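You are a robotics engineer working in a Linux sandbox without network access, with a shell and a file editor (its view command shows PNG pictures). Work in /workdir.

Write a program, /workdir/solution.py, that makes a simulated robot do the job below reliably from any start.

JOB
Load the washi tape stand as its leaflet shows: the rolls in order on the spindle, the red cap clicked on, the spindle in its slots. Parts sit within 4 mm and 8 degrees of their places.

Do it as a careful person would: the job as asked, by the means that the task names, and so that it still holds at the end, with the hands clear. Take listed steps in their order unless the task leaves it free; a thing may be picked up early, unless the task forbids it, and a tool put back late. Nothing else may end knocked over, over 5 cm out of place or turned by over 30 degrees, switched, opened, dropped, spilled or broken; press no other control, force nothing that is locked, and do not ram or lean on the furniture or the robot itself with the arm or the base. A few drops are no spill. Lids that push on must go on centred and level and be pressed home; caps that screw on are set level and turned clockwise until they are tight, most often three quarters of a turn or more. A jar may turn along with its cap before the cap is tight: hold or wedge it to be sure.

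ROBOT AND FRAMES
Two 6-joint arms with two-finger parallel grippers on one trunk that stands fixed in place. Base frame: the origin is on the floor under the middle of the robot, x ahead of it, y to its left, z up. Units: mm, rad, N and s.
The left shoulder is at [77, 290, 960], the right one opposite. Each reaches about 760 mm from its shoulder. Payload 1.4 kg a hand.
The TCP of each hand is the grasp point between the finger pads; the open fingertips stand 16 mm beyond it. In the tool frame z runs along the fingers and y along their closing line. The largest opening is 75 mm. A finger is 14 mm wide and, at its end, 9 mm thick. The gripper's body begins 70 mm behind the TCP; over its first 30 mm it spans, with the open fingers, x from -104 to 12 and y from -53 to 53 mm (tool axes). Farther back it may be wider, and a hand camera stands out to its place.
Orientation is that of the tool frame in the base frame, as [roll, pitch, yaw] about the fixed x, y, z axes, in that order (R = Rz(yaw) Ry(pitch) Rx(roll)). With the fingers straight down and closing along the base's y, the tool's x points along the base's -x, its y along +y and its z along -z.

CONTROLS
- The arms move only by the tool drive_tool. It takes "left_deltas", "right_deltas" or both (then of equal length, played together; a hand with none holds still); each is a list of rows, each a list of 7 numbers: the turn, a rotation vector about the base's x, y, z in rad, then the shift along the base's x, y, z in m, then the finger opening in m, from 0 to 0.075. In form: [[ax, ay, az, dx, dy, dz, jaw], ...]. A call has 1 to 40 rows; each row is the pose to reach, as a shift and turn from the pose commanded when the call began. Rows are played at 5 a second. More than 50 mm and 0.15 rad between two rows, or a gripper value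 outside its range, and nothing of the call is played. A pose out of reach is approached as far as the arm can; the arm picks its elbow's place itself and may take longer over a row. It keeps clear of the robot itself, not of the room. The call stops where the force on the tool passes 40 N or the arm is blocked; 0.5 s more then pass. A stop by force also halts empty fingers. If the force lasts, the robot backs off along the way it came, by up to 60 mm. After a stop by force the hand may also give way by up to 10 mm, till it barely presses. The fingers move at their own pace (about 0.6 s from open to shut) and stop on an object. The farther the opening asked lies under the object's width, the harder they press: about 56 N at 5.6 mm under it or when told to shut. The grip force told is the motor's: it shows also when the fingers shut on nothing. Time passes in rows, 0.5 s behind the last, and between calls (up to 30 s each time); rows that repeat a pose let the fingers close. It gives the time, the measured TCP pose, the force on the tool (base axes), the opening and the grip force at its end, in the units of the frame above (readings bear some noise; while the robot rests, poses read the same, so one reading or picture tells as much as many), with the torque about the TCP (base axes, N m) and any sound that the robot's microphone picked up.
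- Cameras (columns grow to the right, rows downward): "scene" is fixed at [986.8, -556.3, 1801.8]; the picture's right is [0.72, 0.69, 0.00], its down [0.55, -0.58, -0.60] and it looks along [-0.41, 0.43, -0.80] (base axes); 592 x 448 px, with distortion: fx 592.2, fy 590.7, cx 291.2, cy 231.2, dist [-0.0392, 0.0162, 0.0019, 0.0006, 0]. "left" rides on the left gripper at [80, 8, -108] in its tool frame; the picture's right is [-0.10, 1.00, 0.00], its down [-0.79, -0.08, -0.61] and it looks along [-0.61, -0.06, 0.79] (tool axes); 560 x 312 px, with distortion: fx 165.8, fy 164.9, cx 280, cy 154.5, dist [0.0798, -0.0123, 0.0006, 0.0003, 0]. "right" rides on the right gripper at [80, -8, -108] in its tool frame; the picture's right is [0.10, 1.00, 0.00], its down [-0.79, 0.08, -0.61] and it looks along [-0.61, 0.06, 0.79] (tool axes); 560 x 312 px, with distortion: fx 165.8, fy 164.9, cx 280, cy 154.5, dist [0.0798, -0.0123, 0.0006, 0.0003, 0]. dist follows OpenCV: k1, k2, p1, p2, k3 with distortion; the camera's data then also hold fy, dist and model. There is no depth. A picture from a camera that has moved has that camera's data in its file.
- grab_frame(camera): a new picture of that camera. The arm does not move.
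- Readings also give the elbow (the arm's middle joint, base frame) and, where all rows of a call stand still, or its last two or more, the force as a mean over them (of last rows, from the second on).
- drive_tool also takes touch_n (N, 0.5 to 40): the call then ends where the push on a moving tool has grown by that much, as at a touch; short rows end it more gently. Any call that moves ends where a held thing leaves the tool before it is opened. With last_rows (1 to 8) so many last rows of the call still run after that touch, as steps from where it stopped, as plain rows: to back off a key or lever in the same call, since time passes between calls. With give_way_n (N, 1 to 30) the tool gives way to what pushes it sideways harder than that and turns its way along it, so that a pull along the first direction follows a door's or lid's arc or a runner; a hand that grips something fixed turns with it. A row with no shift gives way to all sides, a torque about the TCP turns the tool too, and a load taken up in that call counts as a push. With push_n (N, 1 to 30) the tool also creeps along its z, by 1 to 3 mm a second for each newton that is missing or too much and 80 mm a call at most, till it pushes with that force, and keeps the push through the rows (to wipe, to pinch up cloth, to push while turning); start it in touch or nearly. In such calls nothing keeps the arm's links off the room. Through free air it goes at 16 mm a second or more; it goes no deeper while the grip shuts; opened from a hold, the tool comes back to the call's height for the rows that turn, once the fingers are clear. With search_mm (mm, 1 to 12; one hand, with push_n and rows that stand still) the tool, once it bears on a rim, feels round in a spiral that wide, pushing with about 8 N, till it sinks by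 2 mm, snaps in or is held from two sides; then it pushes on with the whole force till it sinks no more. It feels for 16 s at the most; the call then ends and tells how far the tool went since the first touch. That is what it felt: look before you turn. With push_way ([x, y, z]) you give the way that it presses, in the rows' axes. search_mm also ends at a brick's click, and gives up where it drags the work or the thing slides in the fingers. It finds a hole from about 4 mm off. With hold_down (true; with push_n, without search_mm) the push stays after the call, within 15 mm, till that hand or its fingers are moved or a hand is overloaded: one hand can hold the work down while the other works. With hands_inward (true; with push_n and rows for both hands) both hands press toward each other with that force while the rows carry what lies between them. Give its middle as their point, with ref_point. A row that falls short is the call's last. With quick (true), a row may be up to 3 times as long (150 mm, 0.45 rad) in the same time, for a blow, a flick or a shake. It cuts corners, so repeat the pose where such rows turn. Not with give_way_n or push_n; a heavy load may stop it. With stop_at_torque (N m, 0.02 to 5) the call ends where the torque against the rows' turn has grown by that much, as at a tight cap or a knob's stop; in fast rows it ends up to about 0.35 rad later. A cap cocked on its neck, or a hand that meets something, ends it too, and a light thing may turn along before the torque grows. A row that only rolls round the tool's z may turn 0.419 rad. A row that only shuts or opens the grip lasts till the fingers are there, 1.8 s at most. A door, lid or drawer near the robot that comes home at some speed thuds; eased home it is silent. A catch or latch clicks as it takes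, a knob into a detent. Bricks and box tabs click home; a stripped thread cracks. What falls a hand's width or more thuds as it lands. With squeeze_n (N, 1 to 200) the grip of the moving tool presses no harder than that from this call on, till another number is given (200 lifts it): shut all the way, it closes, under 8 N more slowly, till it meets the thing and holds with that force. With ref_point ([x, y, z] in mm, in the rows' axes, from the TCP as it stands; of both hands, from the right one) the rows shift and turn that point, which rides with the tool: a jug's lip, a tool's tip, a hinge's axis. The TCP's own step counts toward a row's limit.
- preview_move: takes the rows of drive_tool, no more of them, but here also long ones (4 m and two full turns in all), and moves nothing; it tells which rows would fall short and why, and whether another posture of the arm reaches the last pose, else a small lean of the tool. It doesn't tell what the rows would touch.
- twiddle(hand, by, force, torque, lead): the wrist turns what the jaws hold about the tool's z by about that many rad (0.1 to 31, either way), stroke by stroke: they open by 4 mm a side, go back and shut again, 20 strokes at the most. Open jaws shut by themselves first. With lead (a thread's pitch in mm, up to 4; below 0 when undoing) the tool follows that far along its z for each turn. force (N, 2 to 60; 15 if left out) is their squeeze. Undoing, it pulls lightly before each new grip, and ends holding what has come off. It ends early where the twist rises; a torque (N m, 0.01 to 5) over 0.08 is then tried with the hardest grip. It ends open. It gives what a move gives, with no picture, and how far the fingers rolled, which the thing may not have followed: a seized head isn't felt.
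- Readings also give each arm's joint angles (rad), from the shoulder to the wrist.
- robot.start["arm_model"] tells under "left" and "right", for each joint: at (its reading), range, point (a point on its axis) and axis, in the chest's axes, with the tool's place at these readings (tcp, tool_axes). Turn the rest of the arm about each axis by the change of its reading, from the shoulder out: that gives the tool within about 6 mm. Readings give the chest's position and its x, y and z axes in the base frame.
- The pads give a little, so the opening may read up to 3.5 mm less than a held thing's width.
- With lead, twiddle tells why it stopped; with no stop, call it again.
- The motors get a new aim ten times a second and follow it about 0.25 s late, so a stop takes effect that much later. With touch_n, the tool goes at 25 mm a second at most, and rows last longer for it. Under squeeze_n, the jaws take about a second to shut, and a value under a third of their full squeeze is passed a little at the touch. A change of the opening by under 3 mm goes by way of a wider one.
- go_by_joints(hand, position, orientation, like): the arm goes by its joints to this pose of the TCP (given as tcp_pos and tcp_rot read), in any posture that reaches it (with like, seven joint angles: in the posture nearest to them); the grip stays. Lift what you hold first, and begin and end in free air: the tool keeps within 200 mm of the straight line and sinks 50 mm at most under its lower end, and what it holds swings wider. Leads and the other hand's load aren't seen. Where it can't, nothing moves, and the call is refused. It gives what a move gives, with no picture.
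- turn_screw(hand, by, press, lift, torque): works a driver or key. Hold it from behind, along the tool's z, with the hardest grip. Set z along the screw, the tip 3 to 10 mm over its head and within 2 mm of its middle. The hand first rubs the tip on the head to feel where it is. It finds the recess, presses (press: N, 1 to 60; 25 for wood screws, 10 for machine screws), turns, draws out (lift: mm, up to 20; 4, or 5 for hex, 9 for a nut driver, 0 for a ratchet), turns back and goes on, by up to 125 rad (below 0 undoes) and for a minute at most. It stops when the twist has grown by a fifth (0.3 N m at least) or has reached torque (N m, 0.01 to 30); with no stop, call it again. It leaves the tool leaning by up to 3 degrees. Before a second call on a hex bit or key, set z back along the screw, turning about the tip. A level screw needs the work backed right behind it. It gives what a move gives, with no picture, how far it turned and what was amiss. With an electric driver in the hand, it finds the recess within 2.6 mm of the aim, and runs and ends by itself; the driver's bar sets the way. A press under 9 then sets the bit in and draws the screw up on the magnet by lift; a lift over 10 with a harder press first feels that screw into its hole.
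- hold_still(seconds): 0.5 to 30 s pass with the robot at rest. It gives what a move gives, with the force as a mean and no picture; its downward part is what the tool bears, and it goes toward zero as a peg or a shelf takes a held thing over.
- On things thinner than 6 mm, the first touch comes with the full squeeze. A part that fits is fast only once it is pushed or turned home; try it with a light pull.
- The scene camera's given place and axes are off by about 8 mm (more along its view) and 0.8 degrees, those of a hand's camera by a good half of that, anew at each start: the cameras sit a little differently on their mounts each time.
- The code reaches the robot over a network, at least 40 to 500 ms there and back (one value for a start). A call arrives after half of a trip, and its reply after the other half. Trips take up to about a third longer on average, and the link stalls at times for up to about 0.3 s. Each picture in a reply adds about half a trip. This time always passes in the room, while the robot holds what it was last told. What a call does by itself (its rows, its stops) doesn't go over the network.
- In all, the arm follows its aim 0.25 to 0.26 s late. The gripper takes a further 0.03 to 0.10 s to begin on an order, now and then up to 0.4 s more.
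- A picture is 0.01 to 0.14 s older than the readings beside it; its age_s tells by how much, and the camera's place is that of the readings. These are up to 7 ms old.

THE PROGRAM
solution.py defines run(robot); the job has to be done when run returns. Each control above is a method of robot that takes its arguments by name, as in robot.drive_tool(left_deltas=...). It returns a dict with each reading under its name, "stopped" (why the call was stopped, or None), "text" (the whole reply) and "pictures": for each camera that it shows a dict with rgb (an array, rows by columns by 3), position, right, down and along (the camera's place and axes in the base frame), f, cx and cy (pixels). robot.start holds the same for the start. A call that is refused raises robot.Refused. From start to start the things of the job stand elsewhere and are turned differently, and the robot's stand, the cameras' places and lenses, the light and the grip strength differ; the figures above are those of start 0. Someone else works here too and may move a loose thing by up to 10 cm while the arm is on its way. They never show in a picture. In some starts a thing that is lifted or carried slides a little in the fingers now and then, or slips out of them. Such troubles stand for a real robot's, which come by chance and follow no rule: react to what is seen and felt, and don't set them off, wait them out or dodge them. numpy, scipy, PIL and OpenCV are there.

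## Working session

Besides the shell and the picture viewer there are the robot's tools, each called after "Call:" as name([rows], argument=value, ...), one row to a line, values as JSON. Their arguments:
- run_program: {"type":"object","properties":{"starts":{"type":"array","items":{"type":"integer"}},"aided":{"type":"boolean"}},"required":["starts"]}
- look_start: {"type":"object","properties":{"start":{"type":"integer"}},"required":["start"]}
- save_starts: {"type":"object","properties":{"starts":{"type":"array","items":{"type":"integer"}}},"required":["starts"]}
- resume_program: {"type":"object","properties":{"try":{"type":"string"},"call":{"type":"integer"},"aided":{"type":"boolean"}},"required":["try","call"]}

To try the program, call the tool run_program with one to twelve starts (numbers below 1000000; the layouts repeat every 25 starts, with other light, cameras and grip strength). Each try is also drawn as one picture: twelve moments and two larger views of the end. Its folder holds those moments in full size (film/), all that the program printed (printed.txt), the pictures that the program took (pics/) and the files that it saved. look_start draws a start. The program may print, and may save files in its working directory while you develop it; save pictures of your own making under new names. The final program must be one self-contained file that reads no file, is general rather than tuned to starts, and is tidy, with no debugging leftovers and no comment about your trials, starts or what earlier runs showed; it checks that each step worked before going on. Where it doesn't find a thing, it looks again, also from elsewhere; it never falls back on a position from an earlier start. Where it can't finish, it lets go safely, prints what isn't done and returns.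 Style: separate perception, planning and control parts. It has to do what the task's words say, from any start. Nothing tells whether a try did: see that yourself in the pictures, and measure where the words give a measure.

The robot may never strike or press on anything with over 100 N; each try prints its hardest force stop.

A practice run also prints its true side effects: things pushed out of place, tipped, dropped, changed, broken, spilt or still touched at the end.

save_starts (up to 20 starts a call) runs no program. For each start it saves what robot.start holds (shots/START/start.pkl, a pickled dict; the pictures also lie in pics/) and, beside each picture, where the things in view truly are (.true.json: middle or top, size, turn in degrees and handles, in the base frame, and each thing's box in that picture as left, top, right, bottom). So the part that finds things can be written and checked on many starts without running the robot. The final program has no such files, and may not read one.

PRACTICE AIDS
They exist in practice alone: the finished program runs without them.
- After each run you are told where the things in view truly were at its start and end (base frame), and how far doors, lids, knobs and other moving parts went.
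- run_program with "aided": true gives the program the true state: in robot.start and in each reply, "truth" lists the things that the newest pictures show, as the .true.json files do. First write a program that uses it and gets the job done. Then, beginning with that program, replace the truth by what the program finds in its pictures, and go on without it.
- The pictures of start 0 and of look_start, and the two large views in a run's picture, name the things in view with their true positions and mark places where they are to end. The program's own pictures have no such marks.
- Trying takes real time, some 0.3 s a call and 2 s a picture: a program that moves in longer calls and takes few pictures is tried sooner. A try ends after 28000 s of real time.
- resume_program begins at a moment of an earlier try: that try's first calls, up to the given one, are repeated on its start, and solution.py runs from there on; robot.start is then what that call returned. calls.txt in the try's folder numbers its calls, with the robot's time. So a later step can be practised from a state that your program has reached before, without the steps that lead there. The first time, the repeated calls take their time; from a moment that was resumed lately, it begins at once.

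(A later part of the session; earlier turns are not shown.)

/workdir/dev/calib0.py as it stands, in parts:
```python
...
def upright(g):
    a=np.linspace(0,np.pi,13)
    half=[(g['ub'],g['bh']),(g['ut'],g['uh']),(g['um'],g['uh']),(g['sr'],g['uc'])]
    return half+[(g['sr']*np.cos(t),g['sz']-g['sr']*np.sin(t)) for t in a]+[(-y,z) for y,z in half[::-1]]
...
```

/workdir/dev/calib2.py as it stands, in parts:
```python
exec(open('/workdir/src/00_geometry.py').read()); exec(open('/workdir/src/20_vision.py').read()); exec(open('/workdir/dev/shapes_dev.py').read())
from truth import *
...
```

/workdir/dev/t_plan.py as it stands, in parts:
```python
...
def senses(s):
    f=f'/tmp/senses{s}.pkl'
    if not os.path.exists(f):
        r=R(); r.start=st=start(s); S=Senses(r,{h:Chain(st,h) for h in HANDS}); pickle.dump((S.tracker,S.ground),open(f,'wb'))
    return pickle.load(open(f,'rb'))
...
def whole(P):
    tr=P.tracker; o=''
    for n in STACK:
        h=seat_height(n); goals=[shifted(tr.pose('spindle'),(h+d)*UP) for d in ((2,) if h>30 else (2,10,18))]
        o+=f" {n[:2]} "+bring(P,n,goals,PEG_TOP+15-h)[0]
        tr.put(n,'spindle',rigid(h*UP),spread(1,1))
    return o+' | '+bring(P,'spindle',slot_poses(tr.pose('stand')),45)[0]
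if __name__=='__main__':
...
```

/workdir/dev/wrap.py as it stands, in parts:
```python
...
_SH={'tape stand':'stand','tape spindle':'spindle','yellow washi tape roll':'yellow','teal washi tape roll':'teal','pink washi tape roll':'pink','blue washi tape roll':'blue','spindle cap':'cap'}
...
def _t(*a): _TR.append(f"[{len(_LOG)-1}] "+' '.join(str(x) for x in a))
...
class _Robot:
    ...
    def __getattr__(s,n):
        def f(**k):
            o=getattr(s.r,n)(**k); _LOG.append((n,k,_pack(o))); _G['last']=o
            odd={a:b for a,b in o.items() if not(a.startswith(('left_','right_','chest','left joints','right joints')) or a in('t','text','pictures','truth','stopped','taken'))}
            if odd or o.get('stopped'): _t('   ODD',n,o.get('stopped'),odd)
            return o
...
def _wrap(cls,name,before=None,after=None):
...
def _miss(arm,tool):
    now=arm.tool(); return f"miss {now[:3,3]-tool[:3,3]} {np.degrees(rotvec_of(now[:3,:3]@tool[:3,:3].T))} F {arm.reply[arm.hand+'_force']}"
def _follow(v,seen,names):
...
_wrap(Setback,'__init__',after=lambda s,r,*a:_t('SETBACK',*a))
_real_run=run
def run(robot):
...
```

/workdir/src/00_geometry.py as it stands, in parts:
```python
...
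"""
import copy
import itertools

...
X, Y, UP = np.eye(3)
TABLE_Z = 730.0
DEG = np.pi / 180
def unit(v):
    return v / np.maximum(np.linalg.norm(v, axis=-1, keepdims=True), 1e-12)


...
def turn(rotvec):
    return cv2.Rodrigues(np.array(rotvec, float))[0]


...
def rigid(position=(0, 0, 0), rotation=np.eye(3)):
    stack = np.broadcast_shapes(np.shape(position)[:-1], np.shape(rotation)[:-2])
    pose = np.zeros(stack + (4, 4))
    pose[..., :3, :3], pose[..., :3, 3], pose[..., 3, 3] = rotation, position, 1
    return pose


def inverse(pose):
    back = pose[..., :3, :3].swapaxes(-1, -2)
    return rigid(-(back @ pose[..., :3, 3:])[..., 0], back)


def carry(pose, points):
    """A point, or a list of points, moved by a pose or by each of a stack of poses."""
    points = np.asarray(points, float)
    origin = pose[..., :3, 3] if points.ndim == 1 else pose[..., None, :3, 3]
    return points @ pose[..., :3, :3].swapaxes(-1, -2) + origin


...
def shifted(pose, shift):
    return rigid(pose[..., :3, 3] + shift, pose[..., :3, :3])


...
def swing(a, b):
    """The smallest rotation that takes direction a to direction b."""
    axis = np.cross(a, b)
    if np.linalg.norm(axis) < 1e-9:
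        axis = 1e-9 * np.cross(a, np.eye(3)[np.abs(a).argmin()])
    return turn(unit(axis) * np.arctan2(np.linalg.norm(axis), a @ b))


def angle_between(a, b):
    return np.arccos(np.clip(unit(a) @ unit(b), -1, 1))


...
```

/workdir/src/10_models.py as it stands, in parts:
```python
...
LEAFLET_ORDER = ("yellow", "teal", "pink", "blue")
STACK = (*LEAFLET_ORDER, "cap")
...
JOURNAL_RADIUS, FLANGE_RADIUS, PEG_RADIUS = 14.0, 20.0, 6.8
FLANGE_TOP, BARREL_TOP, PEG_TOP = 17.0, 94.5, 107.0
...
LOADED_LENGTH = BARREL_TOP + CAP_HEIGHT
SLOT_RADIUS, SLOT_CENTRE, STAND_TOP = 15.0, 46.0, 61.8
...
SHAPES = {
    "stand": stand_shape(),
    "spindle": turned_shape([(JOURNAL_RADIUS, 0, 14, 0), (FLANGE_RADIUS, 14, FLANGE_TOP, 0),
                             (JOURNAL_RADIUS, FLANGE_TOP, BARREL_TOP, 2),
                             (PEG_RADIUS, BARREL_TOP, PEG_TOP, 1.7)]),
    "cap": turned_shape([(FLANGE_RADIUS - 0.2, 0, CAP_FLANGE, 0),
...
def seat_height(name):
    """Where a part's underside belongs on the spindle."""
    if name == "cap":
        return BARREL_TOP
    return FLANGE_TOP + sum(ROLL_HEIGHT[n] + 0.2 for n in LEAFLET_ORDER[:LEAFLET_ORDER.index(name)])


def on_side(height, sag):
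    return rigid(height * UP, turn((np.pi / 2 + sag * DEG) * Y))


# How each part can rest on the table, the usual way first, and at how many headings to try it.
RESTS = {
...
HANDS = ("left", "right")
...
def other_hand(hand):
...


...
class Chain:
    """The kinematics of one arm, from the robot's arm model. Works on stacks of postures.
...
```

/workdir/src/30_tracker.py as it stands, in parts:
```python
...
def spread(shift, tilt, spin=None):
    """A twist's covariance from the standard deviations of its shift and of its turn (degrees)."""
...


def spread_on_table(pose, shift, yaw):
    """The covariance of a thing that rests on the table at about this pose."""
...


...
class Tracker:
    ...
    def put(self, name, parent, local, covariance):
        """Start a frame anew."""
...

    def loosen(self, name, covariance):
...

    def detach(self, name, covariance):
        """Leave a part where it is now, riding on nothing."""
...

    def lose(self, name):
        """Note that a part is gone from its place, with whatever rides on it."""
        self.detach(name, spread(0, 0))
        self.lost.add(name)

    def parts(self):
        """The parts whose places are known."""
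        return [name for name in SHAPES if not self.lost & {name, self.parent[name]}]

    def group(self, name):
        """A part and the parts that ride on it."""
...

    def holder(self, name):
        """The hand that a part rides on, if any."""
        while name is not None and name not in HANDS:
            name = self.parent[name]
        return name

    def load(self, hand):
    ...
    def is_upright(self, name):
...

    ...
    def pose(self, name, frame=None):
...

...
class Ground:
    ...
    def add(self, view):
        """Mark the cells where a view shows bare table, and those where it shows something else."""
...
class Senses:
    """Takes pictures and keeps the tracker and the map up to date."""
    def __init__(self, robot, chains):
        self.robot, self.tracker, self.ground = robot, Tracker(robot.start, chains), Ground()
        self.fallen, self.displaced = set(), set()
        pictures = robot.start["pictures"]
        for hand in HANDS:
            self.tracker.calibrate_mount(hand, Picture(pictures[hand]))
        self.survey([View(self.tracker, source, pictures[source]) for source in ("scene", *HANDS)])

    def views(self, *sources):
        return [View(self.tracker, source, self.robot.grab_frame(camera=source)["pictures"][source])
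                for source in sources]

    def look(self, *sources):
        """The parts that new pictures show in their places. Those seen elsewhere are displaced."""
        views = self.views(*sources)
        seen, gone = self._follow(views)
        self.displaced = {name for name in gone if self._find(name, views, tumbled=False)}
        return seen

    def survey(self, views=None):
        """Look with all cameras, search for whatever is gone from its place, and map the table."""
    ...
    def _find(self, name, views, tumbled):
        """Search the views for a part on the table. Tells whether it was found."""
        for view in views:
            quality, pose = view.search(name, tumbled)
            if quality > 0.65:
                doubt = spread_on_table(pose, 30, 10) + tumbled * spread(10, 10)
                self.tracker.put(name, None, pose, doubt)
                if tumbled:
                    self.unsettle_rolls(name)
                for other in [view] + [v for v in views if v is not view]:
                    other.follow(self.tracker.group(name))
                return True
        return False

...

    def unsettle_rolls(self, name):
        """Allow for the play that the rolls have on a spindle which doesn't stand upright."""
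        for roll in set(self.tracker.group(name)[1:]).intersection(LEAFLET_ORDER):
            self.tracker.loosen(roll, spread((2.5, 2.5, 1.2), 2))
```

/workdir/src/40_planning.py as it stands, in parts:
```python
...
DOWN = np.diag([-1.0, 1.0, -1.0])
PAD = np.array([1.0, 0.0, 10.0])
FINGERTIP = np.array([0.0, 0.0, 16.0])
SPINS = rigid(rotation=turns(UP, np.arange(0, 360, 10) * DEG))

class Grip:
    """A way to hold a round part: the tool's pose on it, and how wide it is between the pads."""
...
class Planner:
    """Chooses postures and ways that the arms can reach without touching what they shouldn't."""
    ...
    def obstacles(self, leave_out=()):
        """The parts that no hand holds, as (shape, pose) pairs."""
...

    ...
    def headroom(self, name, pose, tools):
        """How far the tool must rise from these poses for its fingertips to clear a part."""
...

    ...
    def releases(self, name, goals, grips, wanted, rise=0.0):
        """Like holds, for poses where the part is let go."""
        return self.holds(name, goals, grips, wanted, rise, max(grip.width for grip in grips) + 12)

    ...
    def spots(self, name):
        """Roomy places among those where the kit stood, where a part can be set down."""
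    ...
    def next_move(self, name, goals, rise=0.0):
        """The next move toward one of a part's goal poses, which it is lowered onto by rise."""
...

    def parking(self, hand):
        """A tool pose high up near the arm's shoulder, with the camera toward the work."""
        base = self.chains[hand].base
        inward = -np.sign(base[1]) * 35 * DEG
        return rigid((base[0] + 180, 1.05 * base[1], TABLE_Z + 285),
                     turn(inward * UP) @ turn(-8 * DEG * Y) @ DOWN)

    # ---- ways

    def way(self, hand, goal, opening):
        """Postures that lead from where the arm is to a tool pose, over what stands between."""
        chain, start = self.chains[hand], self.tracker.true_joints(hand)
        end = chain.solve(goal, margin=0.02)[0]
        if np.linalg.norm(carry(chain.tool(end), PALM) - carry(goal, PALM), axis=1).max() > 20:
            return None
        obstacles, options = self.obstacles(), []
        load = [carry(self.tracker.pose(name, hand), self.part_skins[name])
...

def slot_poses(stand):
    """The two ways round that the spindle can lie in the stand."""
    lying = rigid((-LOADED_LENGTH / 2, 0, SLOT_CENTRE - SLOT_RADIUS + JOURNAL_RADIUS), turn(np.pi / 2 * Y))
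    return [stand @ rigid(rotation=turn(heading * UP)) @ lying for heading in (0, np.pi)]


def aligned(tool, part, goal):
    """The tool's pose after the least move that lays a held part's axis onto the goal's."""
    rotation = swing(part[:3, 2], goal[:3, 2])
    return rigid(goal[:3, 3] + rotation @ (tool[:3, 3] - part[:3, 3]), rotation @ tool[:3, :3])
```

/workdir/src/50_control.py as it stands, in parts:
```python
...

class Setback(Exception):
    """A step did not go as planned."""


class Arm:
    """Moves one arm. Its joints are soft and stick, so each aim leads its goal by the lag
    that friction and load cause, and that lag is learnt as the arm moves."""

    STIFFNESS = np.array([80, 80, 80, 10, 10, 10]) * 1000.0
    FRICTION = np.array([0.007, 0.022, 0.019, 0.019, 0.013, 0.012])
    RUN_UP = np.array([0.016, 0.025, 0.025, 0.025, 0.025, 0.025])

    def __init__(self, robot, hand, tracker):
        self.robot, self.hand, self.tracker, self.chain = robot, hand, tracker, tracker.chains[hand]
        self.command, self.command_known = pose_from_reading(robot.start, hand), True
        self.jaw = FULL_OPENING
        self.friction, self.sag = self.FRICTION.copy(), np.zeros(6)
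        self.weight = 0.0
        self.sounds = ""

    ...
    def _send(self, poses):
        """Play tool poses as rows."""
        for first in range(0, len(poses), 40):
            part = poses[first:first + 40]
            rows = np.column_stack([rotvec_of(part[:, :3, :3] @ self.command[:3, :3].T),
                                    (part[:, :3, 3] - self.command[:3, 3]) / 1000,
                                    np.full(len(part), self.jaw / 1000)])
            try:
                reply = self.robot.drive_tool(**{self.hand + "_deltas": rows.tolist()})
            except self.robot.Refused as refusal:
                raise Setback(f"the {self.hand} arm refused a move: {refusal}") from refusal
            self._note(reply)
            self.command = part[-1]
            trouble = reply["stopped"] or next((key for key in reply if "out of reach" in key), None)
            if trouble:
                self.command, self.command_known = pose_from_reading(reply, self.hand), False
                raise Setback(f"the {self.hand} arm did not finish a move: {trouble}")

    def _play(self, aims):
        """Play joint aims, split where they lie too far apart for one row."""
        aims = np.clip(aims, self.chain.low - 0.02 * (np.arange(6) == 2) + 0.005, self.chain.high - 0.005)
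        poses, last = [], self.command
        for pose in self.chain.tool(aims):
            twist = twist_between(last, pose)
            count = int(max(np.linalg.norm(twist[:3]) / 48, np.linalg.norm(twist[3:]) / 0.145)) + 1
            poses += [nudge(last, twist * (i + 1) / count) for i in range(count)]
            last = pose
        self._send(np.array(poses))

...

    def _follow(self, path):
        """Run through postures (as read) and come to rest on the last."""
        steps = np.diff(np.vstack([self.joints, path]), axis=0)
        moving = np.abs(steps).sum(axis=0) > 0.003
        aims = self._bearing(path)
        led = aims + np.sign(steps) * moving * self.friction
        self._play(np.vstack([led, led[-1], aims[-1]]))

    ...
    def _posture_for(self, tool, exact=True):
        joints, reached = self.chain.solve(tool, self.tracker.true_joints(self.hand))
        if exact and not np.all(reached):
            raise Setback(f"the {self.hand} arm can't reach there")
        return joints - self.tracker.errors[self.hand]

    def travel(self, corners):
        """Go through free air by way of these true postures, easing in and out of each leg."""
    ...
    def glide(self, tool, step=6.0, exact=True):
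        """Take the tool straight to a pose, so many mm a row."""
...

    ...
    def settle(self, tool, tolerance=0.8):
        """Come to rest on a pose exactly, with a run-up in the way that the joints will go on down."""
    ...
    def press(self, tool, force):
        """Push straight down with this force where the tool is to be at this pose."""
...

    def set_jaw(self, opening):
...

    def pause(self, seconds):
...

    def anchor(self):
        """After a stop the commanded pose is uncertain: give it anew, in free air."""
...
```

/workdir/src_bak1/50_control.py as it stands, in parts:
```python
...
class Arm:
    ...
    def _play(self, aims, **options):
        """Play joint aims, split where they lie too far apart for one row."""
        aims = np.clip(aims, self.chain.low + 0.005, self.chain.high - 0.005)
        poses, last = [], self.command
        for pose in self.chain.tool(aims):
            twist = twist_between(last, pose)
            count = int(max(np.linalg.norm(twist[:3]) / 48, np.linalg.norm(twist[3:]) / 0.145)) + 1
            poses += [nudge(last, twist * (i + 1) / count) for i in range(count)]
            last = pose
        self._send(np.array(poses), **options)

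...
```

```bash
cd /workdir && python3 - <<'EOF'
import re
p='src/50_control.py'; s=open(p).read()
s=s.replace("self.chain.low - 0.02 * (np.arange(6) == 2) + 0.005","self.chain.low + 0.005")
s=s.replace('''class Setback(Exception):
    """A step did not go as planned."""
''','''class Setback(Exception):
    """A step did not go as planned."""

    gravity = 1


class Impasse(Setback):
    """No way was found to go on."""

    gravity = 8


class Stuck(Setback):
    """An arm did not get to a tool pose."""

    def __init__(self, hand, tool, why):
        super().__init__(f"the {hand} arm did not get there: {why}")
        self.hand, self.tool = hand, tool
''')
s=s.replace('''raise Setback(f"the {self.hand} arm refused a move: {refusal}") from refusal''','''raise Stuck(self.hand, poses[-1], refusal) from refusal''')
s=s.replace('''raise Setback(f"the {self.hand} arm did not finish a move: {trouble}")''','''raise Stuck(self.hand, poses[-1], trouble)''')
s=s.replace('''raise Setback(f"the {self.hand} arm can't reach there")''','''raise Stuck(self.hand, tool.reshape(-1, 4, 4)[-1], "it is out of reach")''')
open(p,'w').write(s)

p='src/40_planning.py'; s=open(p).read()
s=s.replace("max(grip.width for grip in grips) + 12)","max(grip.width for grip in grips) + LET_GO)")
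s=s.replace("SPINS = rigid(","LET_GO = 13.0\nSPINS = rigid(")
s=s.replace('''    # ---- ways
''','''    def lookouts(self):
        """Hands and tool poses from which their cameras see the table from other sides."""
        for sideways, hand in itertools.product((40, 250), HANDS):
            base = self.chains[hand].base
            place = np.array([430, np.sign(base[1]) * sideways, TABLE_Z + 200])
            yield hand, rigid(place, turn(np.arctan2(*(place - base)[1::-1]) / 2 * UP) @ DOWN)

    # ---- ways
''')
open(p,'w').write(s)

p='src/30_tracker.py'; s=open(p).read()
s=s.replace('''        return [name for name in SHAPES if not self.lost & {name, self.parent[name]}]
''','''        return [name for name in SHAPES if self.lost.isdisjoint(self.lineage(name))]

    def lineage(self, name):
        """A part and the frames that it rides on, directly or not."""
        return [] if name is None else [name] + self.lineage(self.parent.get(name))
''')
s=s.replace('''        while name is not None and name not in HANDS:
            name = self.parent[name]
        return name
''','''        return next((frame for frame in self.lineage(name) if frame in HANDS), None)
''')
s=s.replace('''        self.displaced = {name for name in gone if self._find(name, views, tumbled=False)}
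        return seen
''','''        self.displaced = set()
        for name in gone:
            before = self.tracker.pose(name)
            if self._find(name, views, tumbled=False):
                seen.add(name)
                if np.linalg.norm((self.tracker.pose(name) - before)[:3, 3]) > 8 or name == "stand":
                    self.displaced.add(name)
        return seen
''')
s=s.replace('''                self.tracker.put(name, None, pose, doubt)
                if tumbled:
                    self.unsettle_rolls(name)
''','''                self.tracker.put(name, None, pose, doubt)
                if tumbled:
                    self.tracker.unsettle_rolls(name)
''')
i=s.index("    def unsettle_rolls"); s=s[:i].rstrip()+"\n"
s=s.replace('''    def lose(self, name):''','''    def unsettle_rolls(self, name):
        """Allow for the play that the rolls have on a spindle which doesn't stand upright."""
        for roll in set(self.group(name)[1:]).intersection(LEAFLET_ORDER):
            self.loosen(roll, spread((2.5, 2.5, 1.2), 2))

    def lose(self, name):''')
open(p,'w').write(s)
EOF
cat > src/60_job.py <<'EOF'


# ======================================================================================
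# The job
# ======================================================================================

class Handler:
    """The basic acts: looking, going, picking up and letting go, each one checked."""

    def __init__(self, robot):
        chains = {hand: Chain(robot.start, hand) for hand in HANDS}
        self.senses = Senses(robot, chains)
        self.tracker = self.senses.tracker
        self.planner = Planner(self.tracker, self.senses.ground)
        self.arms = {hand: Arm(robot, hand, self.tracker) for hand in HANDS}

    # ---- looking

    def unseen(self, names, *sources):
        """Those of these parts that no new picture shows where they should be."""
        for cameras in (sources, ("scene",)):
            seen = self.senses.look(*cameras)
            if self.senses.displaced:
                raise Setback("the " + " and the ".join(sorted(self.senses.displaced)) + " moved")
            names = [name for name in names if seen.isdisjoint(self.tracker.group(name))]
            if not names or "scene" in cameras:
                return names

    def expect(self, names, *sources):
        for name in self.unseen(names, *sources):
            raise Setback(f"the {name} is not where it should be")

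    def locate(self, *names):
        """See that these parts' places are known, looking from more and more sides."""
        views = [(hand, self.planner.parking(hand)) for hand in HANDS] + list(self.planner.lookouts())
        while not set(names) <= set(self.tracker.parts()):
            if not views:
                raise Impasse("can't find the " + " and the ".join(self.tracker.lost.intersection(names)))
            hand, tool = views.pop(0)
            self.park(other_hand(hand))
            self.go(hand, tool)
            self.senses.survey()

    # ---- going

    def go(self, hand, tool):
        arm = self.arms[hand]
        arm.anchor()
        way = self.planner.way(hand, tool, max(arm.opening, arm.jaw))
        if way is None:
            raise Stuck(hand, tool, "it is out of reach")
        arm.travel(way)

    def park(self, hand):
        tool = self.planner.parking(hand)
        if np.linalg.norm(self.arms[hand].tool()[:3, 3] - tool[:3, 3]) > 40:
            self.go(hand, tool)

    def approach(self, name, move):
        """Bring the hand down onto a part, correcting its aim by what its camera shows."""
        hand, arm, planned = move.hand, self.arms[move.hand], self.tracker.pose(name)
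        rise = self.planner.headroom(name, planned, move.tool)

        def aim():
            self.expect([name], hand)
            return aligned(move.tool, planned, self.tracker.pose(name))

        self.park(other_hand(hand))
        arm.jaw = move.grip.opening
        self.go(hand, shifted(move.tool, (rise + 15) * UP))
        arm.settle(shifted(aim(), rise * UP), 1.5)
        arm.glide(aim())
        tool = aim()
        if np.linalg.norm((tool - arm.tool())[:3, 3]) > 3.5:
            arm.glide(tool, 3)

    def line_up(self, name, base, goal, height, tolerance):
        """Hold a part exactly so high over its goal, a pose on another part."""
        tracker, arm = self.tracker, self.arms[self.tracker.holder(name)]
        tracker.loosen(name, spread(2, 2))
        self.expect([name, base], arm.hand, "scene")
        tool = self.tool_for(name, base, goal, height)
        for attempt in range(5):
            arm.settle(tool, min(tolerance, 0.8))
            self.expect([name, base], arm.hand)
            tool = self.tool_for(name, base, goal, height)
            if np.linalg.norm((tool - arm.tool())[:2, 3]) < tolerance + 0.25 * attempt:
                return
        raise Stuck(arm.hand, tool, f"the {name} won't line up with the {base}")

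    def tool_for(self, name, base, goal, height=0.0):
        """The tool's pose that puts a held part so high over a pose on another part."""
        tracker = self.tracker
        return aligned(tracker.pose(tracker.holder(name)), tracker.pose(name),
                       shifted(tracker.pose(base) @ goal, height * UP))

    def offset(self, name, base, goal):
        """How far a part's middle is from where it would be at its goal, in the base's axes."""
        middle = SHAPES[name].middle
        return carry(self.tracker.pose(name, base), middle) - carry(goal, middle)

    # ---- taking and leaving

    def pick(self, name, move):
        tracker, arm = self.tracker, self.arms[move.hand]
        self.approach(name, move)
        arm.set_jaw(0)
        if not -4.5 < arm.opening - move.grip.width < 2.5:
            raise Setback(f"the fingers did not close on the {name}")
        held = tracker.pose(name, arm.hand)
        pinch = carry(inverse(held), PAD)[2] * UP
        rotation = swing(held[:3, 2], unit(held[:3, 2] * (1, 0, 1))) @ held[:3, :3]
        centred = rigid(carry(held, pinch) * (1, 0, 1) - rotation @ pinch, rotation)
        tracker.put(name, arm.hand, centred, spread(2, 2))
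        arm.weight = 0.2 * len(tracker.group(name))
        arm.rise(25, 8)
        self.expect([name], arm.hand)

    def drag(self, name, move):
        tracker, arm = self.tracker, self.arms[move.hand]
        pull = (move.goal - tracker.pose(name))[:3, 3] * (1, 1, 0)
        self.approach(name, move)
        goal = shifted(tracker.pose(name), pull)
        tracker.put(name, None, goal, spread_on_table(goal, 20, 0))
        arm.glide(shifted(arm.tool(), pull), 4)
        arm.glide(shifted(arm.tool(), -3 * unit(pull)), 4)
        arm.rise(35, 8)
        self.expect([name], arm.hand)

    def release(self, name, parent, local, doubt, rise):
        """Let a part go, draw the hand up, and see that the part stayed."""
        arm = self.arms[self.tracker.holder(name)]
        self.tracker.put(name, parent, local, doubt)
        arm.weight = 0.0
        arm.set_jaw(arm.opening + LET_GO)
        arm.rise(rise)
        if self.unseen([name], arm.hand):
            self.lost_hold_of(name)
            raise Setback(f"the {name} did not stay where it was put")

    def lost_hold_of(self, name):
        self.tracker.lose(name)
        self.senses.fallen.add(name)

    def set_down(self, name, move):
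        arm = self.arms[move.hand]
        self.go(move.hand, shifted(move.tool, 35 * UP))
        self.expect([name], move.hand)
        arm.glide(self.tool_for(name, None, move.goal, -0.5), 4)
        self.release(name, None, move.goal, spread_on_table(move.goal, 4, 0),
                     self.planner.headroom(name, move.goal, move.tool))

    def bring(self, name, base, goals, rise):
        """Get a part into a hand that can take it to one of these poses on another part, and
        carry it to so high over that. Returns the pose chosen."""
        acts = {"pick": self.pick, "drag": self.drag, "set down": self.set_down}
        for _ in range(10):
            origin = self.tracker.pose(base)
            move = self.planner.next_move(name, origin @ np.array(goals), rise)
            if not np.isfinite(move.cost):
                break
            if move.action == "deliver":
                self.park(other_hand(move.hand))
                self.go(move.hand, shifted(move.tool, (rise + 7) * UP))
                return inverse(origin) @ move.goal
            acts[move.action](name, move)
        raise Impasse(f"no way found to take the {name} to its place")

    def withdraw(self):
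        """After a setback: find out what the hands hold, and lift them clear."""
        self.arms["left"].pause(1.5)
        for hand, arm in self.arms.items():
            load = self.tracker.load(hand)
            if load and arm.opening < 8:
                self.lost_hold_of(load)
                arm.weight = 0.0
            if not self.tracker.load(hand) and arm.jaw == 0 and arm.opening > 3:
                arm.set_jaw(arm.opening + LET_GO)
            height = self.planner.clear_height(hand) - arm.tool()[2, 3]
            if height > 3:
                arm.rise(height)


class Job(Handler):
    """The leaflet's steps. After a setback the work goes on from whatever the cameras then show."""

    PATIENCE = 24

    def run(self):
        patience = self.PATIENCE
        while patience > 0:
            try:
                if patience < self.PATIENCE:
                    self.withdraw()
                    self.senses.survey()
                self.work()
                print("Done: the rolls and the cap are on the spindle, and it lies in the stand.")
                return
            except Setback as setback:
                print("Setback:", setback)
                patience -= setback.gravity
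                if isinstance(setback, Stuck) and self.arms[setback.hand].opening > 8:
                    self.planner.failures[setback.hand].append(setback.tool)
        self.give_up()

    def steps_left(self):
        """The parts that aren't in their places yet, in the leaflet's order."""
        places = {**dict.fromkeys(STACK, "spindle"), "spindle": "stand"}
        return [name for name, place in places.items() if self.tracker.parent[name] != place]

    def work(self):
        while self.steps_left():
            name = self.steps_left()[0]
            self.locate(name, "stand" if name == "spindle" else "spindle")
            if name == "spindle":
                self.lay_in()
            elif name == "cap":
                self.fit_cap()
            else:
                self.thread(name)
        for hand in HANDS:
            self.park(hand)
        self.check_in_slots("scene")

    def thread(self, roll):
        """Lower a roll over the standing spindle. The first may be let slide the last bit."""
        tracker, seat = self.tracker, seat_height(roll)
        goals = [rigid((seat + drop) * UP) for drop in ((2, 10, 18) if seat < 30 else (2,))]
        goal = self.bring(roll, "spindle", goals, PEG_TOP + 15 - seat)
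        arm, level = self.arms[tracker.holder(roll)], goal[2, 3]
        self.line_up(roll, "spindle", goal, PEG_TOP + 4 - level, 1.3)
        arm.glide(self.tool_for(roll, "spindle", goal, BARREL_TOP - 10 - level), 4)
        self.expect([roll, "spindle"], arm.hand)
        core = tracker.pose(roll, "spindle")[:3, 3]
        if np.hypot(core[0], core[1]) > 5 or core[2] > BARREL_TOP - 3:
            raise Setback(f"the {roll} roll did not go over the spindle")
        arm.glide(self.tool_for(roll, "spindle", goal))
        tracker.loosen("spindle", spread_on_table(tracker.pose("spindle"), 2, 0))
        self.release(roll, "spindle", rigid(seat * UP), spread((1.5, 1.5, 0.5), 0.7), PEG_TOP + 25 - seat)

    def fit_cap(self):
        """Set the cap over the peg and press it till it snaps on."""
        goal = self.bring("cap", "spindle", [rigid(BARREL_TOP * UP)], PEG_TOP + 15 - BARREL_TOP)
        arm = self.arms[self.tracker.holder("cap")]
        self.line_up("cap", "spindle", goal, PEG_TOP + 4 - BARREL_TOP, 0.7)
        arm.glide(shifted(arm.tool(), (3 - self.offset("cap", "spindle", goal)[2]) * UP), 3)
        self.expect(["cap", "spindle"], arm.hand)
        *aside, above = self.offset("cap", "spindle", goal)
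        if np.hypot(*aside) > 2.5 or above > 6.5:
            raise Setback("the cap did not go over the peg")
        seated = shifted(arm.tool(), -above * UP)
        if not (self.press_home(arm, seated) or self.cap_holds(arm, seated)):
            raise Setback("the cap did not click on")
        self.tracker.loosen("spindle", spread_on_table(self.tracker.pose("spindle"), 2, 0))
        self.release("cap", "spindle", goal, spread(0.5, 1), 35)

    @staticmethod
    def press_home(arm, seated):
        """Press harder and harder. Tells whether the cap was heard to snap on."""
        arm.sounds = ""
        with contextlib.suppress(Stuck):
            for force in (8, 12, 16, 20, 23):
                arm.press(seated, force)
                if "snap" in arm.sounds:
                    break
        arm.press(seated, 0)
        return "snap" in arm.sounds

    def cap_holds(self, arm, seated):
        """Lift the cap a little and see whether the spindle comes along."""
        tracker, standing = self.tracker, self.tracker.pose("spindle")
        arm.rise(11, 4)
        tracker.loosen("spindle", spread((2, 2, 10), 2))
        self.senses.look(arm.hand, "scene")
        holds = tracker.pose("cap", "spindle")[2, 3] < BARREL_TOP + 4
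        tracker.put("spindle", None, standing, spread_on_table(standing, 3, 0))
        if holds:
            arm.glide(seated, 4)
        return holds

    def lay_in(self):
        """Lower the loaded spindle into the stand's slots, its flanges between the uprights."""
        goal = self.bring("spindle", "stand", SLOT_POSES, 53)
        arm = self.arms[self.tracker.holder("spindle")]
        self.tracker.unsettle_rolls("spindle")
        self.line_up("spindle", "stand", goal, 42, 1.2)
        for height in (14, -1):
            arm.glide(self.tool_for("spindle", "stand", goal, height), 4)
            self.tracker.loosen("spindle", spread(2, 2))
            self.expect(["spindle", "stand"], arm.hand)
            along, across, above = self.offset("spindle", "stand", goal)
            if abs(along) > 5 or abs(across) > 5 or above > height + 7:
                raise Setback("the spindle did not go into the slots")
        self.tracker.unsettle_rolls("spindle")
        self.release("spindle", "stand", goal, spread(3, 3), 60)
        self.check_in_slots(arm.hand, "scene")

    def check_in_slots(self, *sources):
        if self.unseen(["spindle"], *sources):
            self.lost_hold_of("spindle")
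            raise Setback("the spindle is gone from the stand")
        along, across, above = self.offset("spindle", "stand", SLOT_POSES[0])
        slant = np.arccos(abs(self.tracker.pose("spindle", "stand")[0, 2]))
        if np.hypot(across, above) > 4 or slant > 5 * DEG:
            self.tracker.detach("spindle", spread(3, 3))
            raise Setback("the spindle does not lie in both slots")

    def give_up(self):
        """Put down whatever is held, clear the hands, and say what is left to do."""
        with contextlib.suppress(Setback):
            self.withdraw()
        for hand in HANDS:
            with contextlib.suppress(Setback):
                self.put_away(hand)
            with contextlib.suppress(Setback):
                self.park(hand)
        print("Not done:", ", ".join("the spindle into the stand" if name == "spindle" else
                                     f"the {name} onto the spindle" for name in self.steps_left()))

    def put_away(self, hand):
        load = self.tracker.load(hand)
        if load:
            move = self.planner.set_down(load, self.planner.spots(load))
            if np.isfinite(move.cost):
                self.set_down(load, move)


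def run(robot):
    Job(robot).run()
EOF
python3 - <<'EOF'
p='/workdir/src/40_planning.py'; s=open(p).read()
i=s.index("def slot_poses"); j=s.index("def aligned")
s=s[:i]+s[j:]
s=s.replace('''    def lookouts(self):''','''    def clear_height(self, hand):
        """The height at which the tool, with its load, is above the parts round it."""
        tracker, tool = self.tracker, self.tracker.pose(hand)
        hanging = [tool[2, 3] - carry(tracker.pose(name), SHAPES[name].corners)[:, 2].min()
                   for name in tracker.parts() if tracker.holder(name) == hand]
        tops = [carry(pose, shape.corners)[:, 2].max() for shape, pose in self.obstacles()
                if np.linalg.norm((pose - tool)[:2, 3]) < shape.radius + 45]
        return max(tops + [TABLE_Z + 40]) + max(hanging + [FINGERTIP[2]]) + 20

    def lookouts(self):''')
open(p,'w').write(s)
p='/workdir/src/10_models.py'; s=open(p).read()
s=s.replace('''# How each part can rest''','''# The two ways round that the spindle can lie in the stand.
SLOT_POSES = [rigid(rotation=turn(heading * UP))
              @ shifted(on_side(SLOT_CENTRE - SLOT_RADIUS + JOURNAL_RADIUS, 0), -LOADED_LENGTH / 2 * X)
              for heading in (0, np.pi)]

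# How each part can rest''')
open(p,'w').write(s)
p='/workdir/src/00_geometry.py'; s=open(p).read()
s=s.replace("import copy\n","import contextlib\nimport copy\n"); open(p,'w').write(s)
p='/workdir/src/60_job.py'; s=open(p).read()
s=s.replace('''        """How far a part's middle is from where it would be at its goal, in the base's axes."""
        middle = SHAPES[name].middle
''','''        """How far a part's middle is from where it would be at its goal, in the base's axes."""
        middle = (LOADED_LENGTH / 2 if name == "spindle" else SHAPES[name].middle[2]) * UP
''')
open(p,'w').write(s)
p='/workdir/dev/t_plan.py'; s=open(p).read()
s=s.replace("slot_poses(tr.pose('stand')),45","tr.pose('stand')@np.array(SLOT_POSES),53"); open(p,'w').write(s)

p='/workdir/dev/wrap.py'; s=open(p).read()
i=s.index("def _follow("); j=s.index("_real_run=run")
s=s[:i]+'''def _follow(v,r):
    tr=v.tracker; s=' '.join(f"{n[:2]}{m.quality*100:.0f}"+('' if n in v.seen else f'!{m.in_view:.1f}') for n,m in v.matches.items() if m.in_view>.05)
    if not s: return
    T={_SH[t['name']]:t for t in _G.get('last',{}).get('truth',[]) or [] if t['name'] in _SH}
    held=[n for n in tr.parts() if tr.parent[n] in HANDS]
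    for n in held:
        b='stand' if n=='spindle' else 'spindle'
        if b not in tr.parts(): continue
        mid=lambda k: carry(tr.pose(k),[0,0,SHAPES[k].middle[2]])
        s+=f" | {n}-{b} {mid(n)-mid(b)} tilt {np.degrees(angle_between(tr.pose(n)[:3,2],UP)):.0f} grip {Grip(tr.pose(tr.holder(n),n),0).tilt:.0f} {tr.pose(n,tr.holder(n))[:3,3].round()}"
        if n in T and b in T: s+=f" TRUE {np.array(T[n]['centre'])-T[b]['centre']} tilt {T[n].get('tilt')}/{T[b].get('tilt')}"
    _t('  look',v.camera[:5],s)
def _state(se,r,*a):
    tr=se.tracker; _t('SURVEY',' '.join(f"{n[:2]}{tuple(int(x) for x in carry(tr.pose(n),SHAPES[n].middle))}"+('' if tr.is_upright(n) else f'/{np.degrees(angle_between(tr.pose(n)[:3,2],UP)):.0f}') for n in tr.parts() if tr.parent[n] is None),'lost',tr.lost or '')
_wrap(View,'follow_all',after=_follow)
_wrap(View,'_retry',after=lambda v,r,f,*a,**k:_t('  retry',f,sorted(v.seen)))
_wrap(Senses,'survey',after=_state)
_wrap(Senses,'_find',after=lambda se,r,n,v,tumbled:len(_LOG)>1 and _t('  find',n,'tumbled' if tumbled else '',r,se.tracker.pose(n)[:3,3].round()))
_wrap(Arm,'settle',after=lambda a,r,tool,*x,**k:_t('  settle',_miss(a,tool)))
_wrap(Arm,'glide',after=lambda a,r,tool,*x,**k:_t('  glide',_miss(a,tool)))
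_wrap(Arm,'press',after=lambda a,r,tool,f,*x,**k:_t('  press',f,_miss(a,tool),a.sounds))
_wrap(Arm,'travel',after=lambda a,r,c:_t('  travel',a.hand,len(c),a.tool()[:3,3].round(),_miss(a,a.chain.tool(c[-1]))))
_wrap(Arm,'set_jaw',after=lambda a,r,o:_t('  jaw',round(o),a.opening))
_wrap(Planner,'next_move',after=lambda p,m,n,*a,**k:_t('PLAN',n,m.action,f'{m.cost:.1f}',m.hand,m.grip and round(m.grip.tilt),p.tracker.pose(n)[:3,3].round(),'' if m.goal is None else m.goal[:3,3].round()))
_wrap(Setback,'__init__',after=lambda s,r,*a:_t('SETBACK',*a))
'''+s[j:]
s=s.replace("F {arm.reply[arm.hand+'_force']}","F {_G['arm'].get(arm.hand+'_force')}")
s=s.replace("_G['last']=o\n","_G['last']=o\n            if 'left_force' in o: _G['arm']=o\n")
s=s.replace("in('t','text','pictures','truth','stopped','taken'))}","in('t','text','pictures','truth','stopped','taken','stops so far') or a.startswith('stopped in'))}")
open(p,'w').write(s)
EOF
./build.sh dev
```

```text
2151 solution.py
```

Call:
run_program(starts=[7,9], aided=true)

```text
start 7: the program ran to its end; ended at 553 s after 265 calls; force stops 0; side effects: none; picture: runs/018_start7/film.png
truly, at the start (base frame, mm): tape stand middle [473.0, -34.0, 761.0], turned -90.0 degrees; tape spindle middle [466.0, 112.0, 783.0], turned 179.0 degrees; yellow washi tape roll middle [379.0, -153.0, 737.0], turned 113.0 degrees; teal washi tape roll middle [574.0, -151.0, 742.0], turned 85.0 degrees; pink washi tape roll middle [555.0, 107.0, 737.0], turned -99.0 degrees; blue washi tape roll middle [426.0, 197.0, 740.0], turned -47.0 degrees; spindle cap middle [382.0, 77.0, 739.0], turned 88.0 degrees; carousel knob middle [405.0, -295.0, 743.0], turned -90.0 degrees; bearing ring middle [400.0, -375.0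, 734.0], turned -90.0 degrees; carousel turntable middle [565.0, -315.0, 786.0], turned -70.0 degrees
truly, at the end (base frame, mm): tape stand middle [473.0, -35.0, 761.0], turned -89.0 degrees; tape spindle middle [473.0, -39.0, 776.0], turned 1.0 degrees; yellow washi tape roll middle [474.0, -67.0, 775.0], turned 0.0 degrees; teal washi tape roll middle [474.0, -45.0, 775.0], turned 1.0 degrees; pink washi tape roll middle [473.0, -25.0, 775.0], turned -180.0 degrees; blue washi tape roll middle [473.0, -7.0, 775.0], turned -179.0 degrees; spindle cap middle [473.0, 12.0, 776.0], turned 1.0 degrees; carousel knob middle [405.0, -295.0, 743.0], turned -90.0 degrees; bearing ring middle [400.0, -375.0, 734.0], turned -90.0 degrees; carousel foot middle [480.0, -510.0, 805.0], turned -90.0 degrees; carousel turntable middle [565.0, -315.0, 786.0], turned -70.0 degrees; yellow pen cup middle [420.0, -632.0, 774.0], turned -98.0 degrees
Setback: the spindle did not go into the slots
Setback: the spindle did not go into the slots
Setback: the spindle did not go into the slots
Setback: the spindle did not go into the slots
Setback: the spindle did not go into the slots
Setback: the spindle did not go into the slots
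Done: the rolls and the cap are on the spindle, and it lies in the stand.
calls 266 pics 111 real 1076 cpu 172 t 552.5

start 9: the program ran to its end; ended at 558 s after 260 calls; force stops 0; side effects: none; picture: runs/018_start9/film.png
truly, at the start (base frame, mm): tape stand middle [517.0, -63.0, 761.0], turned -119.0 degrees; tape spindle middle [401.0, -2.0, 783.0], turned -89.0 degrees; yellow washi tape roll middle [690.0, -7.0, 737.0], turned -7.0 degrees; teal washi tape roll middle [571.0, -227.0, 742.0], turned 26.0 degrees; pink washi tape roll middle [543.0, 124.0, 737.0], turned 21.0 degrees; blue washi tape roll middle [317.0, 55.0, 740.0], turned 69.0 degrees; spindle cap middle [407.0, 99.0, 739.0], turned -172.0 degrees; tape stand leaflet middle [686.0, 225.0, 863.0], turned -41.0 degrees
truly, at the end (base frame, mm): tape stand middle [517.0, -63.0, 761.0], turned -119.0 degrees; tape spindle middle [520.0, -59.0, 776.0], turned 150.0 degrees; yellow washi tape roll middle [533.0, -35.0, 775.0], turned -30.0 degrees; teal washi tape roll middle [523.0, -53.0, 775.0], turned -30.0 degrees; pink washi tape roll middle [513.0, -72.0, 775.0], turned -29.0 degrees; blue washi tape roll middle [504.0, -87.0, 775.0], turned -29.0 degrees; spindle cap middle [495.0, -103.0, 776.0], turned 150.0 degrees
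Setback: the left arm did not get there: it is out of reach
Setback: the teal moved
Setback: the spindle did not go into the slots
Setback: the spindle did not go into the slots
Setback: the spindle did not go into the slots
Done: the rolls and the cap are on the spindle, and it lies in the stand.
calls 261 pics 102 real 960 cpu 151 t 557.5
```

```bash
cd /workdir && awk '/PLAN spindle pick/{f=1} f' runs/018_start7/trace.txt | cut -c1-220 | head -48; echo; cut -c1-200 runs/018_start9/trace.txt | head -40
```

```text
[130] PLAN spindle pick 0.7 left 46 [456. 124. 730.] 
[131]   travel left 4 [457. 132. 882.] miss [-2.1  0.6 -3.3] [ 1.3 -0.5 -1.2] F [-2.6, -1.3, 0.3]
[132]   look left  st81 ca88 bl40
[133]   settle miss [-0.3 -0.6  0.8] [-0.  -0.3  0.1] F [-3.5, -0.2, 0.0]
[134]   look left  st80 ca89 bl48
[135]   glide miss [ 4.1 -0.5  2.5] [-0.2 -1.1 -0.1] F [2.1, 0.1, 0.1]
[136]   look left  st94 ca95 bl66
[137]   glide miss [-1.5  0.7 -2. ] [ 0.1  0.7 -0.1] F [-1.0, -0.5, 0.0]
[138]   jaw 0 50.5
[139]   glide miss [-0.6 -0.7 -2.8] [-0.1  0.4 -0.2] F [0.8, 0.3, -3.3]
[140]   look left  st92 ca93 bl72 | spindle-stand [-15.9 148.   43.7] tilt 1 grip 45 [-33.   1.  44.] TRUE [-10. 147.  42.] tilt 1/0
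[140] PLAN spindle deliver 0.3 left 45 [451. 124. 751.] [470. -79. 775.]
[142]   travel left 4 [462. -23. 840.] miss [-3.   1.4 -2.5] [0.3 1.1 0.5] F [-0.6, -0.4, -1.1]
[144]   look left  st90 ca94 bl49 | spindle-stand [-6.9  1.5 67.5] tilt 89 grip 45 [-33.   0.  45.] TRUE [-8. -2. 67.] tilt 90/0
[144]   look scene st86 sp34!0.4 ca8!0.2 ye87 te87 pi49 bl51 | spindle-stand [-6.8  0.9 67. ] tilt 88 grip 45 [-33.   0.  45.] TRUE [-8. -2. 67.] tilt 90/0
[147]   settle miss [ 0.5 -0.1  0.5] [-0.  0.  0.] F [0.8, -0.8, -1.3]
[148]   look left  st89 ca94 te0!0.1 bl48 | spindle-stand [ 1.5 -1.  55.8] tilt 90 grip 45 [-32.  -1.  45.] TRUE [ 0. -4. 57.] tilt 92/0
[151]   settle miss [0.6 0.9 0.2] [ 0.  -0.1  0.1] F [0.0, 0.5, -1.4]
[152]   look left  st90 ca94 te0!0.1 bl49 | spindle-stand [ 1.2 -0.6 55.6] tilt 90 grip 45 [-32.  -1.  45.] TRUE [ 0. -3. 57.] tilt 93/0
[155]   settle miss [-0.2  0.2 -1.5] [ 0.   0.  -0.1] F [0.4, 1.3, -0.9]
[156]   look left  st91 ca95 te18!0.1 bl46 | spindle-stand [-0.2 -2.3 54.6] tilt 90 grip 46 [-32.  -1.  45.] TRUE [-1. -5. 56.] tilt 93/0
[157]   glide miss [2.2 0.8 1.9] [ 0.2 -0.6  0.3] F [-0.4, 0.6, -0.2]
[158]   look left  st76 ca96 te16!0.1 bl39 | spindle-stand [ 2.  -1.2 30.1] tilt 90 grip 46 [-32.  -2.  44.] TRUE [ 2. -4. 32.] tilt 93/0
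[159]   glide miss [ 2.   0.1 14.3] [-0.4  0.   0.3] F [-1.6, 3.7, 4.8]
[160]   look left  st61 ca94 te0!0.1 bl48 | spindle-stand [ 1.9 -2.1 29.2] tilt 91 grip 46 [-33.  -3.  43.] TRUE [ 2. -4. 31.] tilt 93/0
[160] SETBACK the spindle did not go into the slots
[162]   glide miss [ 1.5  0.4 -6. ] [-0.  -0.1  0.1] F [1.3, 0.4, -2.5]
[165]   look scene st87 sp31!0.5 ca1!0.2 ye86 te66 pi66 bl49 | spindle-stand [ 4.1 -2.5 71.2] tilt 91 grip 47 [-33.  -2.  43.] TRUE [ 3. -5. 71.] tilt 93/0
[165]   look left  st93 ca94 te0!0.1 bl55 | spindle-stand [ 3.7 -1.7 69.4] tilt 91 grip 46 [-33.  -2.  44.] TRUE [ 3. -5. 71.] tilt 93/0
[165]   look right st77 sp61 ye59 te66 pi0!0.1 bl0!0.1 | spindle-stand [ 4.  -1.8 69.8] tilt 91 grip 47 [-33.  -1.  44.] TRUE [ 3. -5. 71.] tilt 93/0
[165] SURVEY st(467, -23, 761) lost 
[165] PLAN spindle deliver 0.2 left 47 [474. -78. 832.] [470. -79. 775.]
[166]   travel left 2 [464. -26. 837.] miss [-1.9 -0.8 -7.2] [ 0.2  0.7 -0. ] F [0.0, -1.4, -1.5]
[168]   look left  st93 ca94 te0!0.1 bl63 | spindle-stand [-2.2 -3.8 66.7] tilt 90 grip 47 [-33.  -0.  44.] TRUE [-4. -7. 67.] tilt 92/0
[168]   look scene st87 sp38 ca5!0.2 ye88 te74 pi55 bl47 | spindle-stand [-1.9 -4.1 66.4] tilt 90 grip 47 [-33.  -0.  44.] TRUE [-4. -7. 67.] tilt 92/0
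[171]   settle miss [-1.8 -0.3  0.3] [ 0.1  0.  -0.2] F [-1.2, 0.6, -0.8]
[172]   look left  st92 ca94 te0!0.1 bl57 | spindle-stand [-1.1 -3.  57.3] tilt 90 grip 47 [-33.   0.  44.] TRUE [-3. -6. 58.] tilt 92/0
[174]   settle miss [ 0.6 -0.3  0. ] [-0.  -0.1 -0. ] F [-0.7, 1.3, -0.9]
[175]   look left  st89 ca94 te0!0.1 bl58 | spindle-stand [ 1.1 -2.4 55.7] tilt 90 grip 46 [-33.   0.  45.] TRUE [-1. -5. 57.] tilt 92/0
[176]   glide miss [2.2 0.8 6.3] [-0.2 -0.6  0.2] F [-2.0, 2.6, 1.3]
[177]   look left  st76 ca94 bl54 | spindle-stand [ 1.5 -2.  35.7] tilt 90 grip 46 [-32.  -0.  44.] TRUE [ 0. -4. 37.] tilt 93/0
[177] SETBACK the spindle did not go into the slots
[179]   glide miss [ 2.  -1.5 -2.8] [-0.1 -0.3 -0. ] F [1.8, -0.9, -1.6]
[182]   look scene st88 sp41 ca2!0.2 ye85 te79 pi57 bl55 | spindle-stand [ 3.5 -4.2 74.6] tilt 90 grip 46 [-32.   0.  44.] TRUE [ 2. -5. 74.] tilt 93/0
[182]   look left  st93 ca94 te0!0.1 bl52 | spindle-stand [ 3.9 -3.1 73.1] tilt 90 grip 46 [-32.   0.  45.] TRUE [ 2. -5. 74.] tilt 93/0
[182]   look right st82 sp56 ye71 te66 pi0!0.2 bl0!0.2 | spindle-stand [ 3.9 -3.2 73.1] tilt 90 grip 46 [-32.   0.  45.] TRUE [ 2. -5. 74.] tilt 93/0
[182] SURVEY st(467, -23, 761) lost 
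[182] PLAN spindle deliver 0.2 left 46 [474. -80. 834.] [470. -79. 775.]

[0] SURVEY st(526, -60, 760) sp(410, 2, 783) ca(417, 103, 738) ye(702, -6, 737) te(580, -227, 742) pi(555, 127, 737) bl(325, 60, 739) lost 
[0] PLAN yellow drag 10.0 left 44 [702.  -7. 730.] [653.  17. 730.]
[1]   travel right 2 [ 239. -316. 1016.] miss [-0.7 -1.   1.4] [ 0.  -0.4 -0.1] F [-0.2, 0.2, -1.3]
[2]   travel left 2 [690.  -5. 791.] miss [-3.3 -0.4  2. ] [ 0.2  0.4 -0.4] F [-5.1, 2.1, 1.2]
[3]   look left  ye98 pi99
[3] SETBACK the left arm did not get there: it is out of reach
[5]   glide miss [-1.6  1.3 -7.4] [ 0.2  0.4 -0. ] F [-2.2, 0.9, 0.3]
[8]   look scene st90 sp98 ca95 ye94 te98 pi0!0.1 bl84
[8]   look left  ye98 pi96
[8]   look right st86 ye52 te67 pi62 bl64
[8] SURVEY st(528, -68, 760) sp(412, -4, 783) ca(419, 95, 738) ye(704, -14, 737) te(581, -235, 742) pi(558, 118, 737) bl(328, 53, 739) lost 
[8] PLAN yellow drag 9.9 right 44 [704. -14. 730.] [654. -37. 730.]
[9]   travel left 2 [ 237.  315. 1016.] miss [-2.7 -0.6  1.3] [ 0.  -0.2  0.3] F [-1.4, -0.1, -0.3]
[10]   travel right 2 [695. -21. 788.] miss [-0.7 -3.5 -1.4] [-0.5  0.3  0.1] F [-7.3, -2.9, 1.0]
[11]   look right ye95
[14]   settle miss [-1.  -0.6 -1.5] [ 0.   0.4 -0.1] F [6.0, 2.1, 0.0]
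[15]   look right ye93
[16]   glide miss [0.9 0.5 3.8] [ 0.3 -0.4 -0.1] F [-1.6, -0.1, 0.8]
[17]   look right ye91
[18]   glide miss [1.9 0.5 5. ] [ 0.3 -0.5 -0. ] F [-3.5, -1.0, 1.3]
[19]   glide miss [3.1 2.7 0.5] [ 0.5 -1.  -0.1] F [-0.6, 0.1, 0.1]
[20]   glide miss [ 1.7  0.9 -0.7] [ 0.1 -0.2 -0.1] F [-1.9, -0.1, -0.4]
[21]   glide miss [-1.8 -0.5 -9.3] [-0.2  0.5  0.1] F [-1.3, -0.4, 0.2]
[22]   look right st25!0.5 ye96
[22]   find stand  False [526. -73. 730.]
[22] PLAN yellow pick 1.9 right 41 [661. -38. 730.] 
[23]   travel right 4 [654. -40. 785.] miss [-1.2 -0.9 -4.9] [ 0.2  0.7 -0.6] F [0.7, 0.7, 0.3]
[24]   look right ye91 pi39
[27]   settle miss [-0.5  0.9  3.3] [ 0.1 -0.4  0. ] F [3.4, 1.6, 1.0]
[28]   look right st4!0.4 ye54
[28]   find stand  False [525. -74. 730.]
[29]   glide miss [-0.4  1.2 -0.1] [-0.2  0.5  0. ] F [-5.5, -3.1, 0.4]
[30]   look right st0!0.4 ye37
[30]   find stand  False [525. -74. 730.]
[31]   jaw 0 46.5
[32]   glide miss [ 1.   0.8 -3.6] [ 0.1 -0.3 -0. ] F [-2.1, -1.5, -1.3]
[33]   look right ye40 | yellow-spindle [250.3 -29.5 -24.4] tilt 1 grip 40 [ 9.  0. 20.] TRUE [246. -20. -24.] tilt 0/0
[33] PLAN yellow deliver 0.0 right 40 [661. -40. 752.] [410. -10. 765.]
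[34]   travel right 3 [407. -10. 901.] miss [1.4 3.7 2.4] [ 0.2 -0.1 -0.4] F [1.7, 1.9, 1.4]
[36]   look right st67 sp96 ca98 ye71 pi65 bl99 | yellow-spindle [ -2.3   4.1 102.5] tilt 1 grip 40 [ 9.  0. 20.] TRUE [ -4.   3. 103.] tilt 1/0
```

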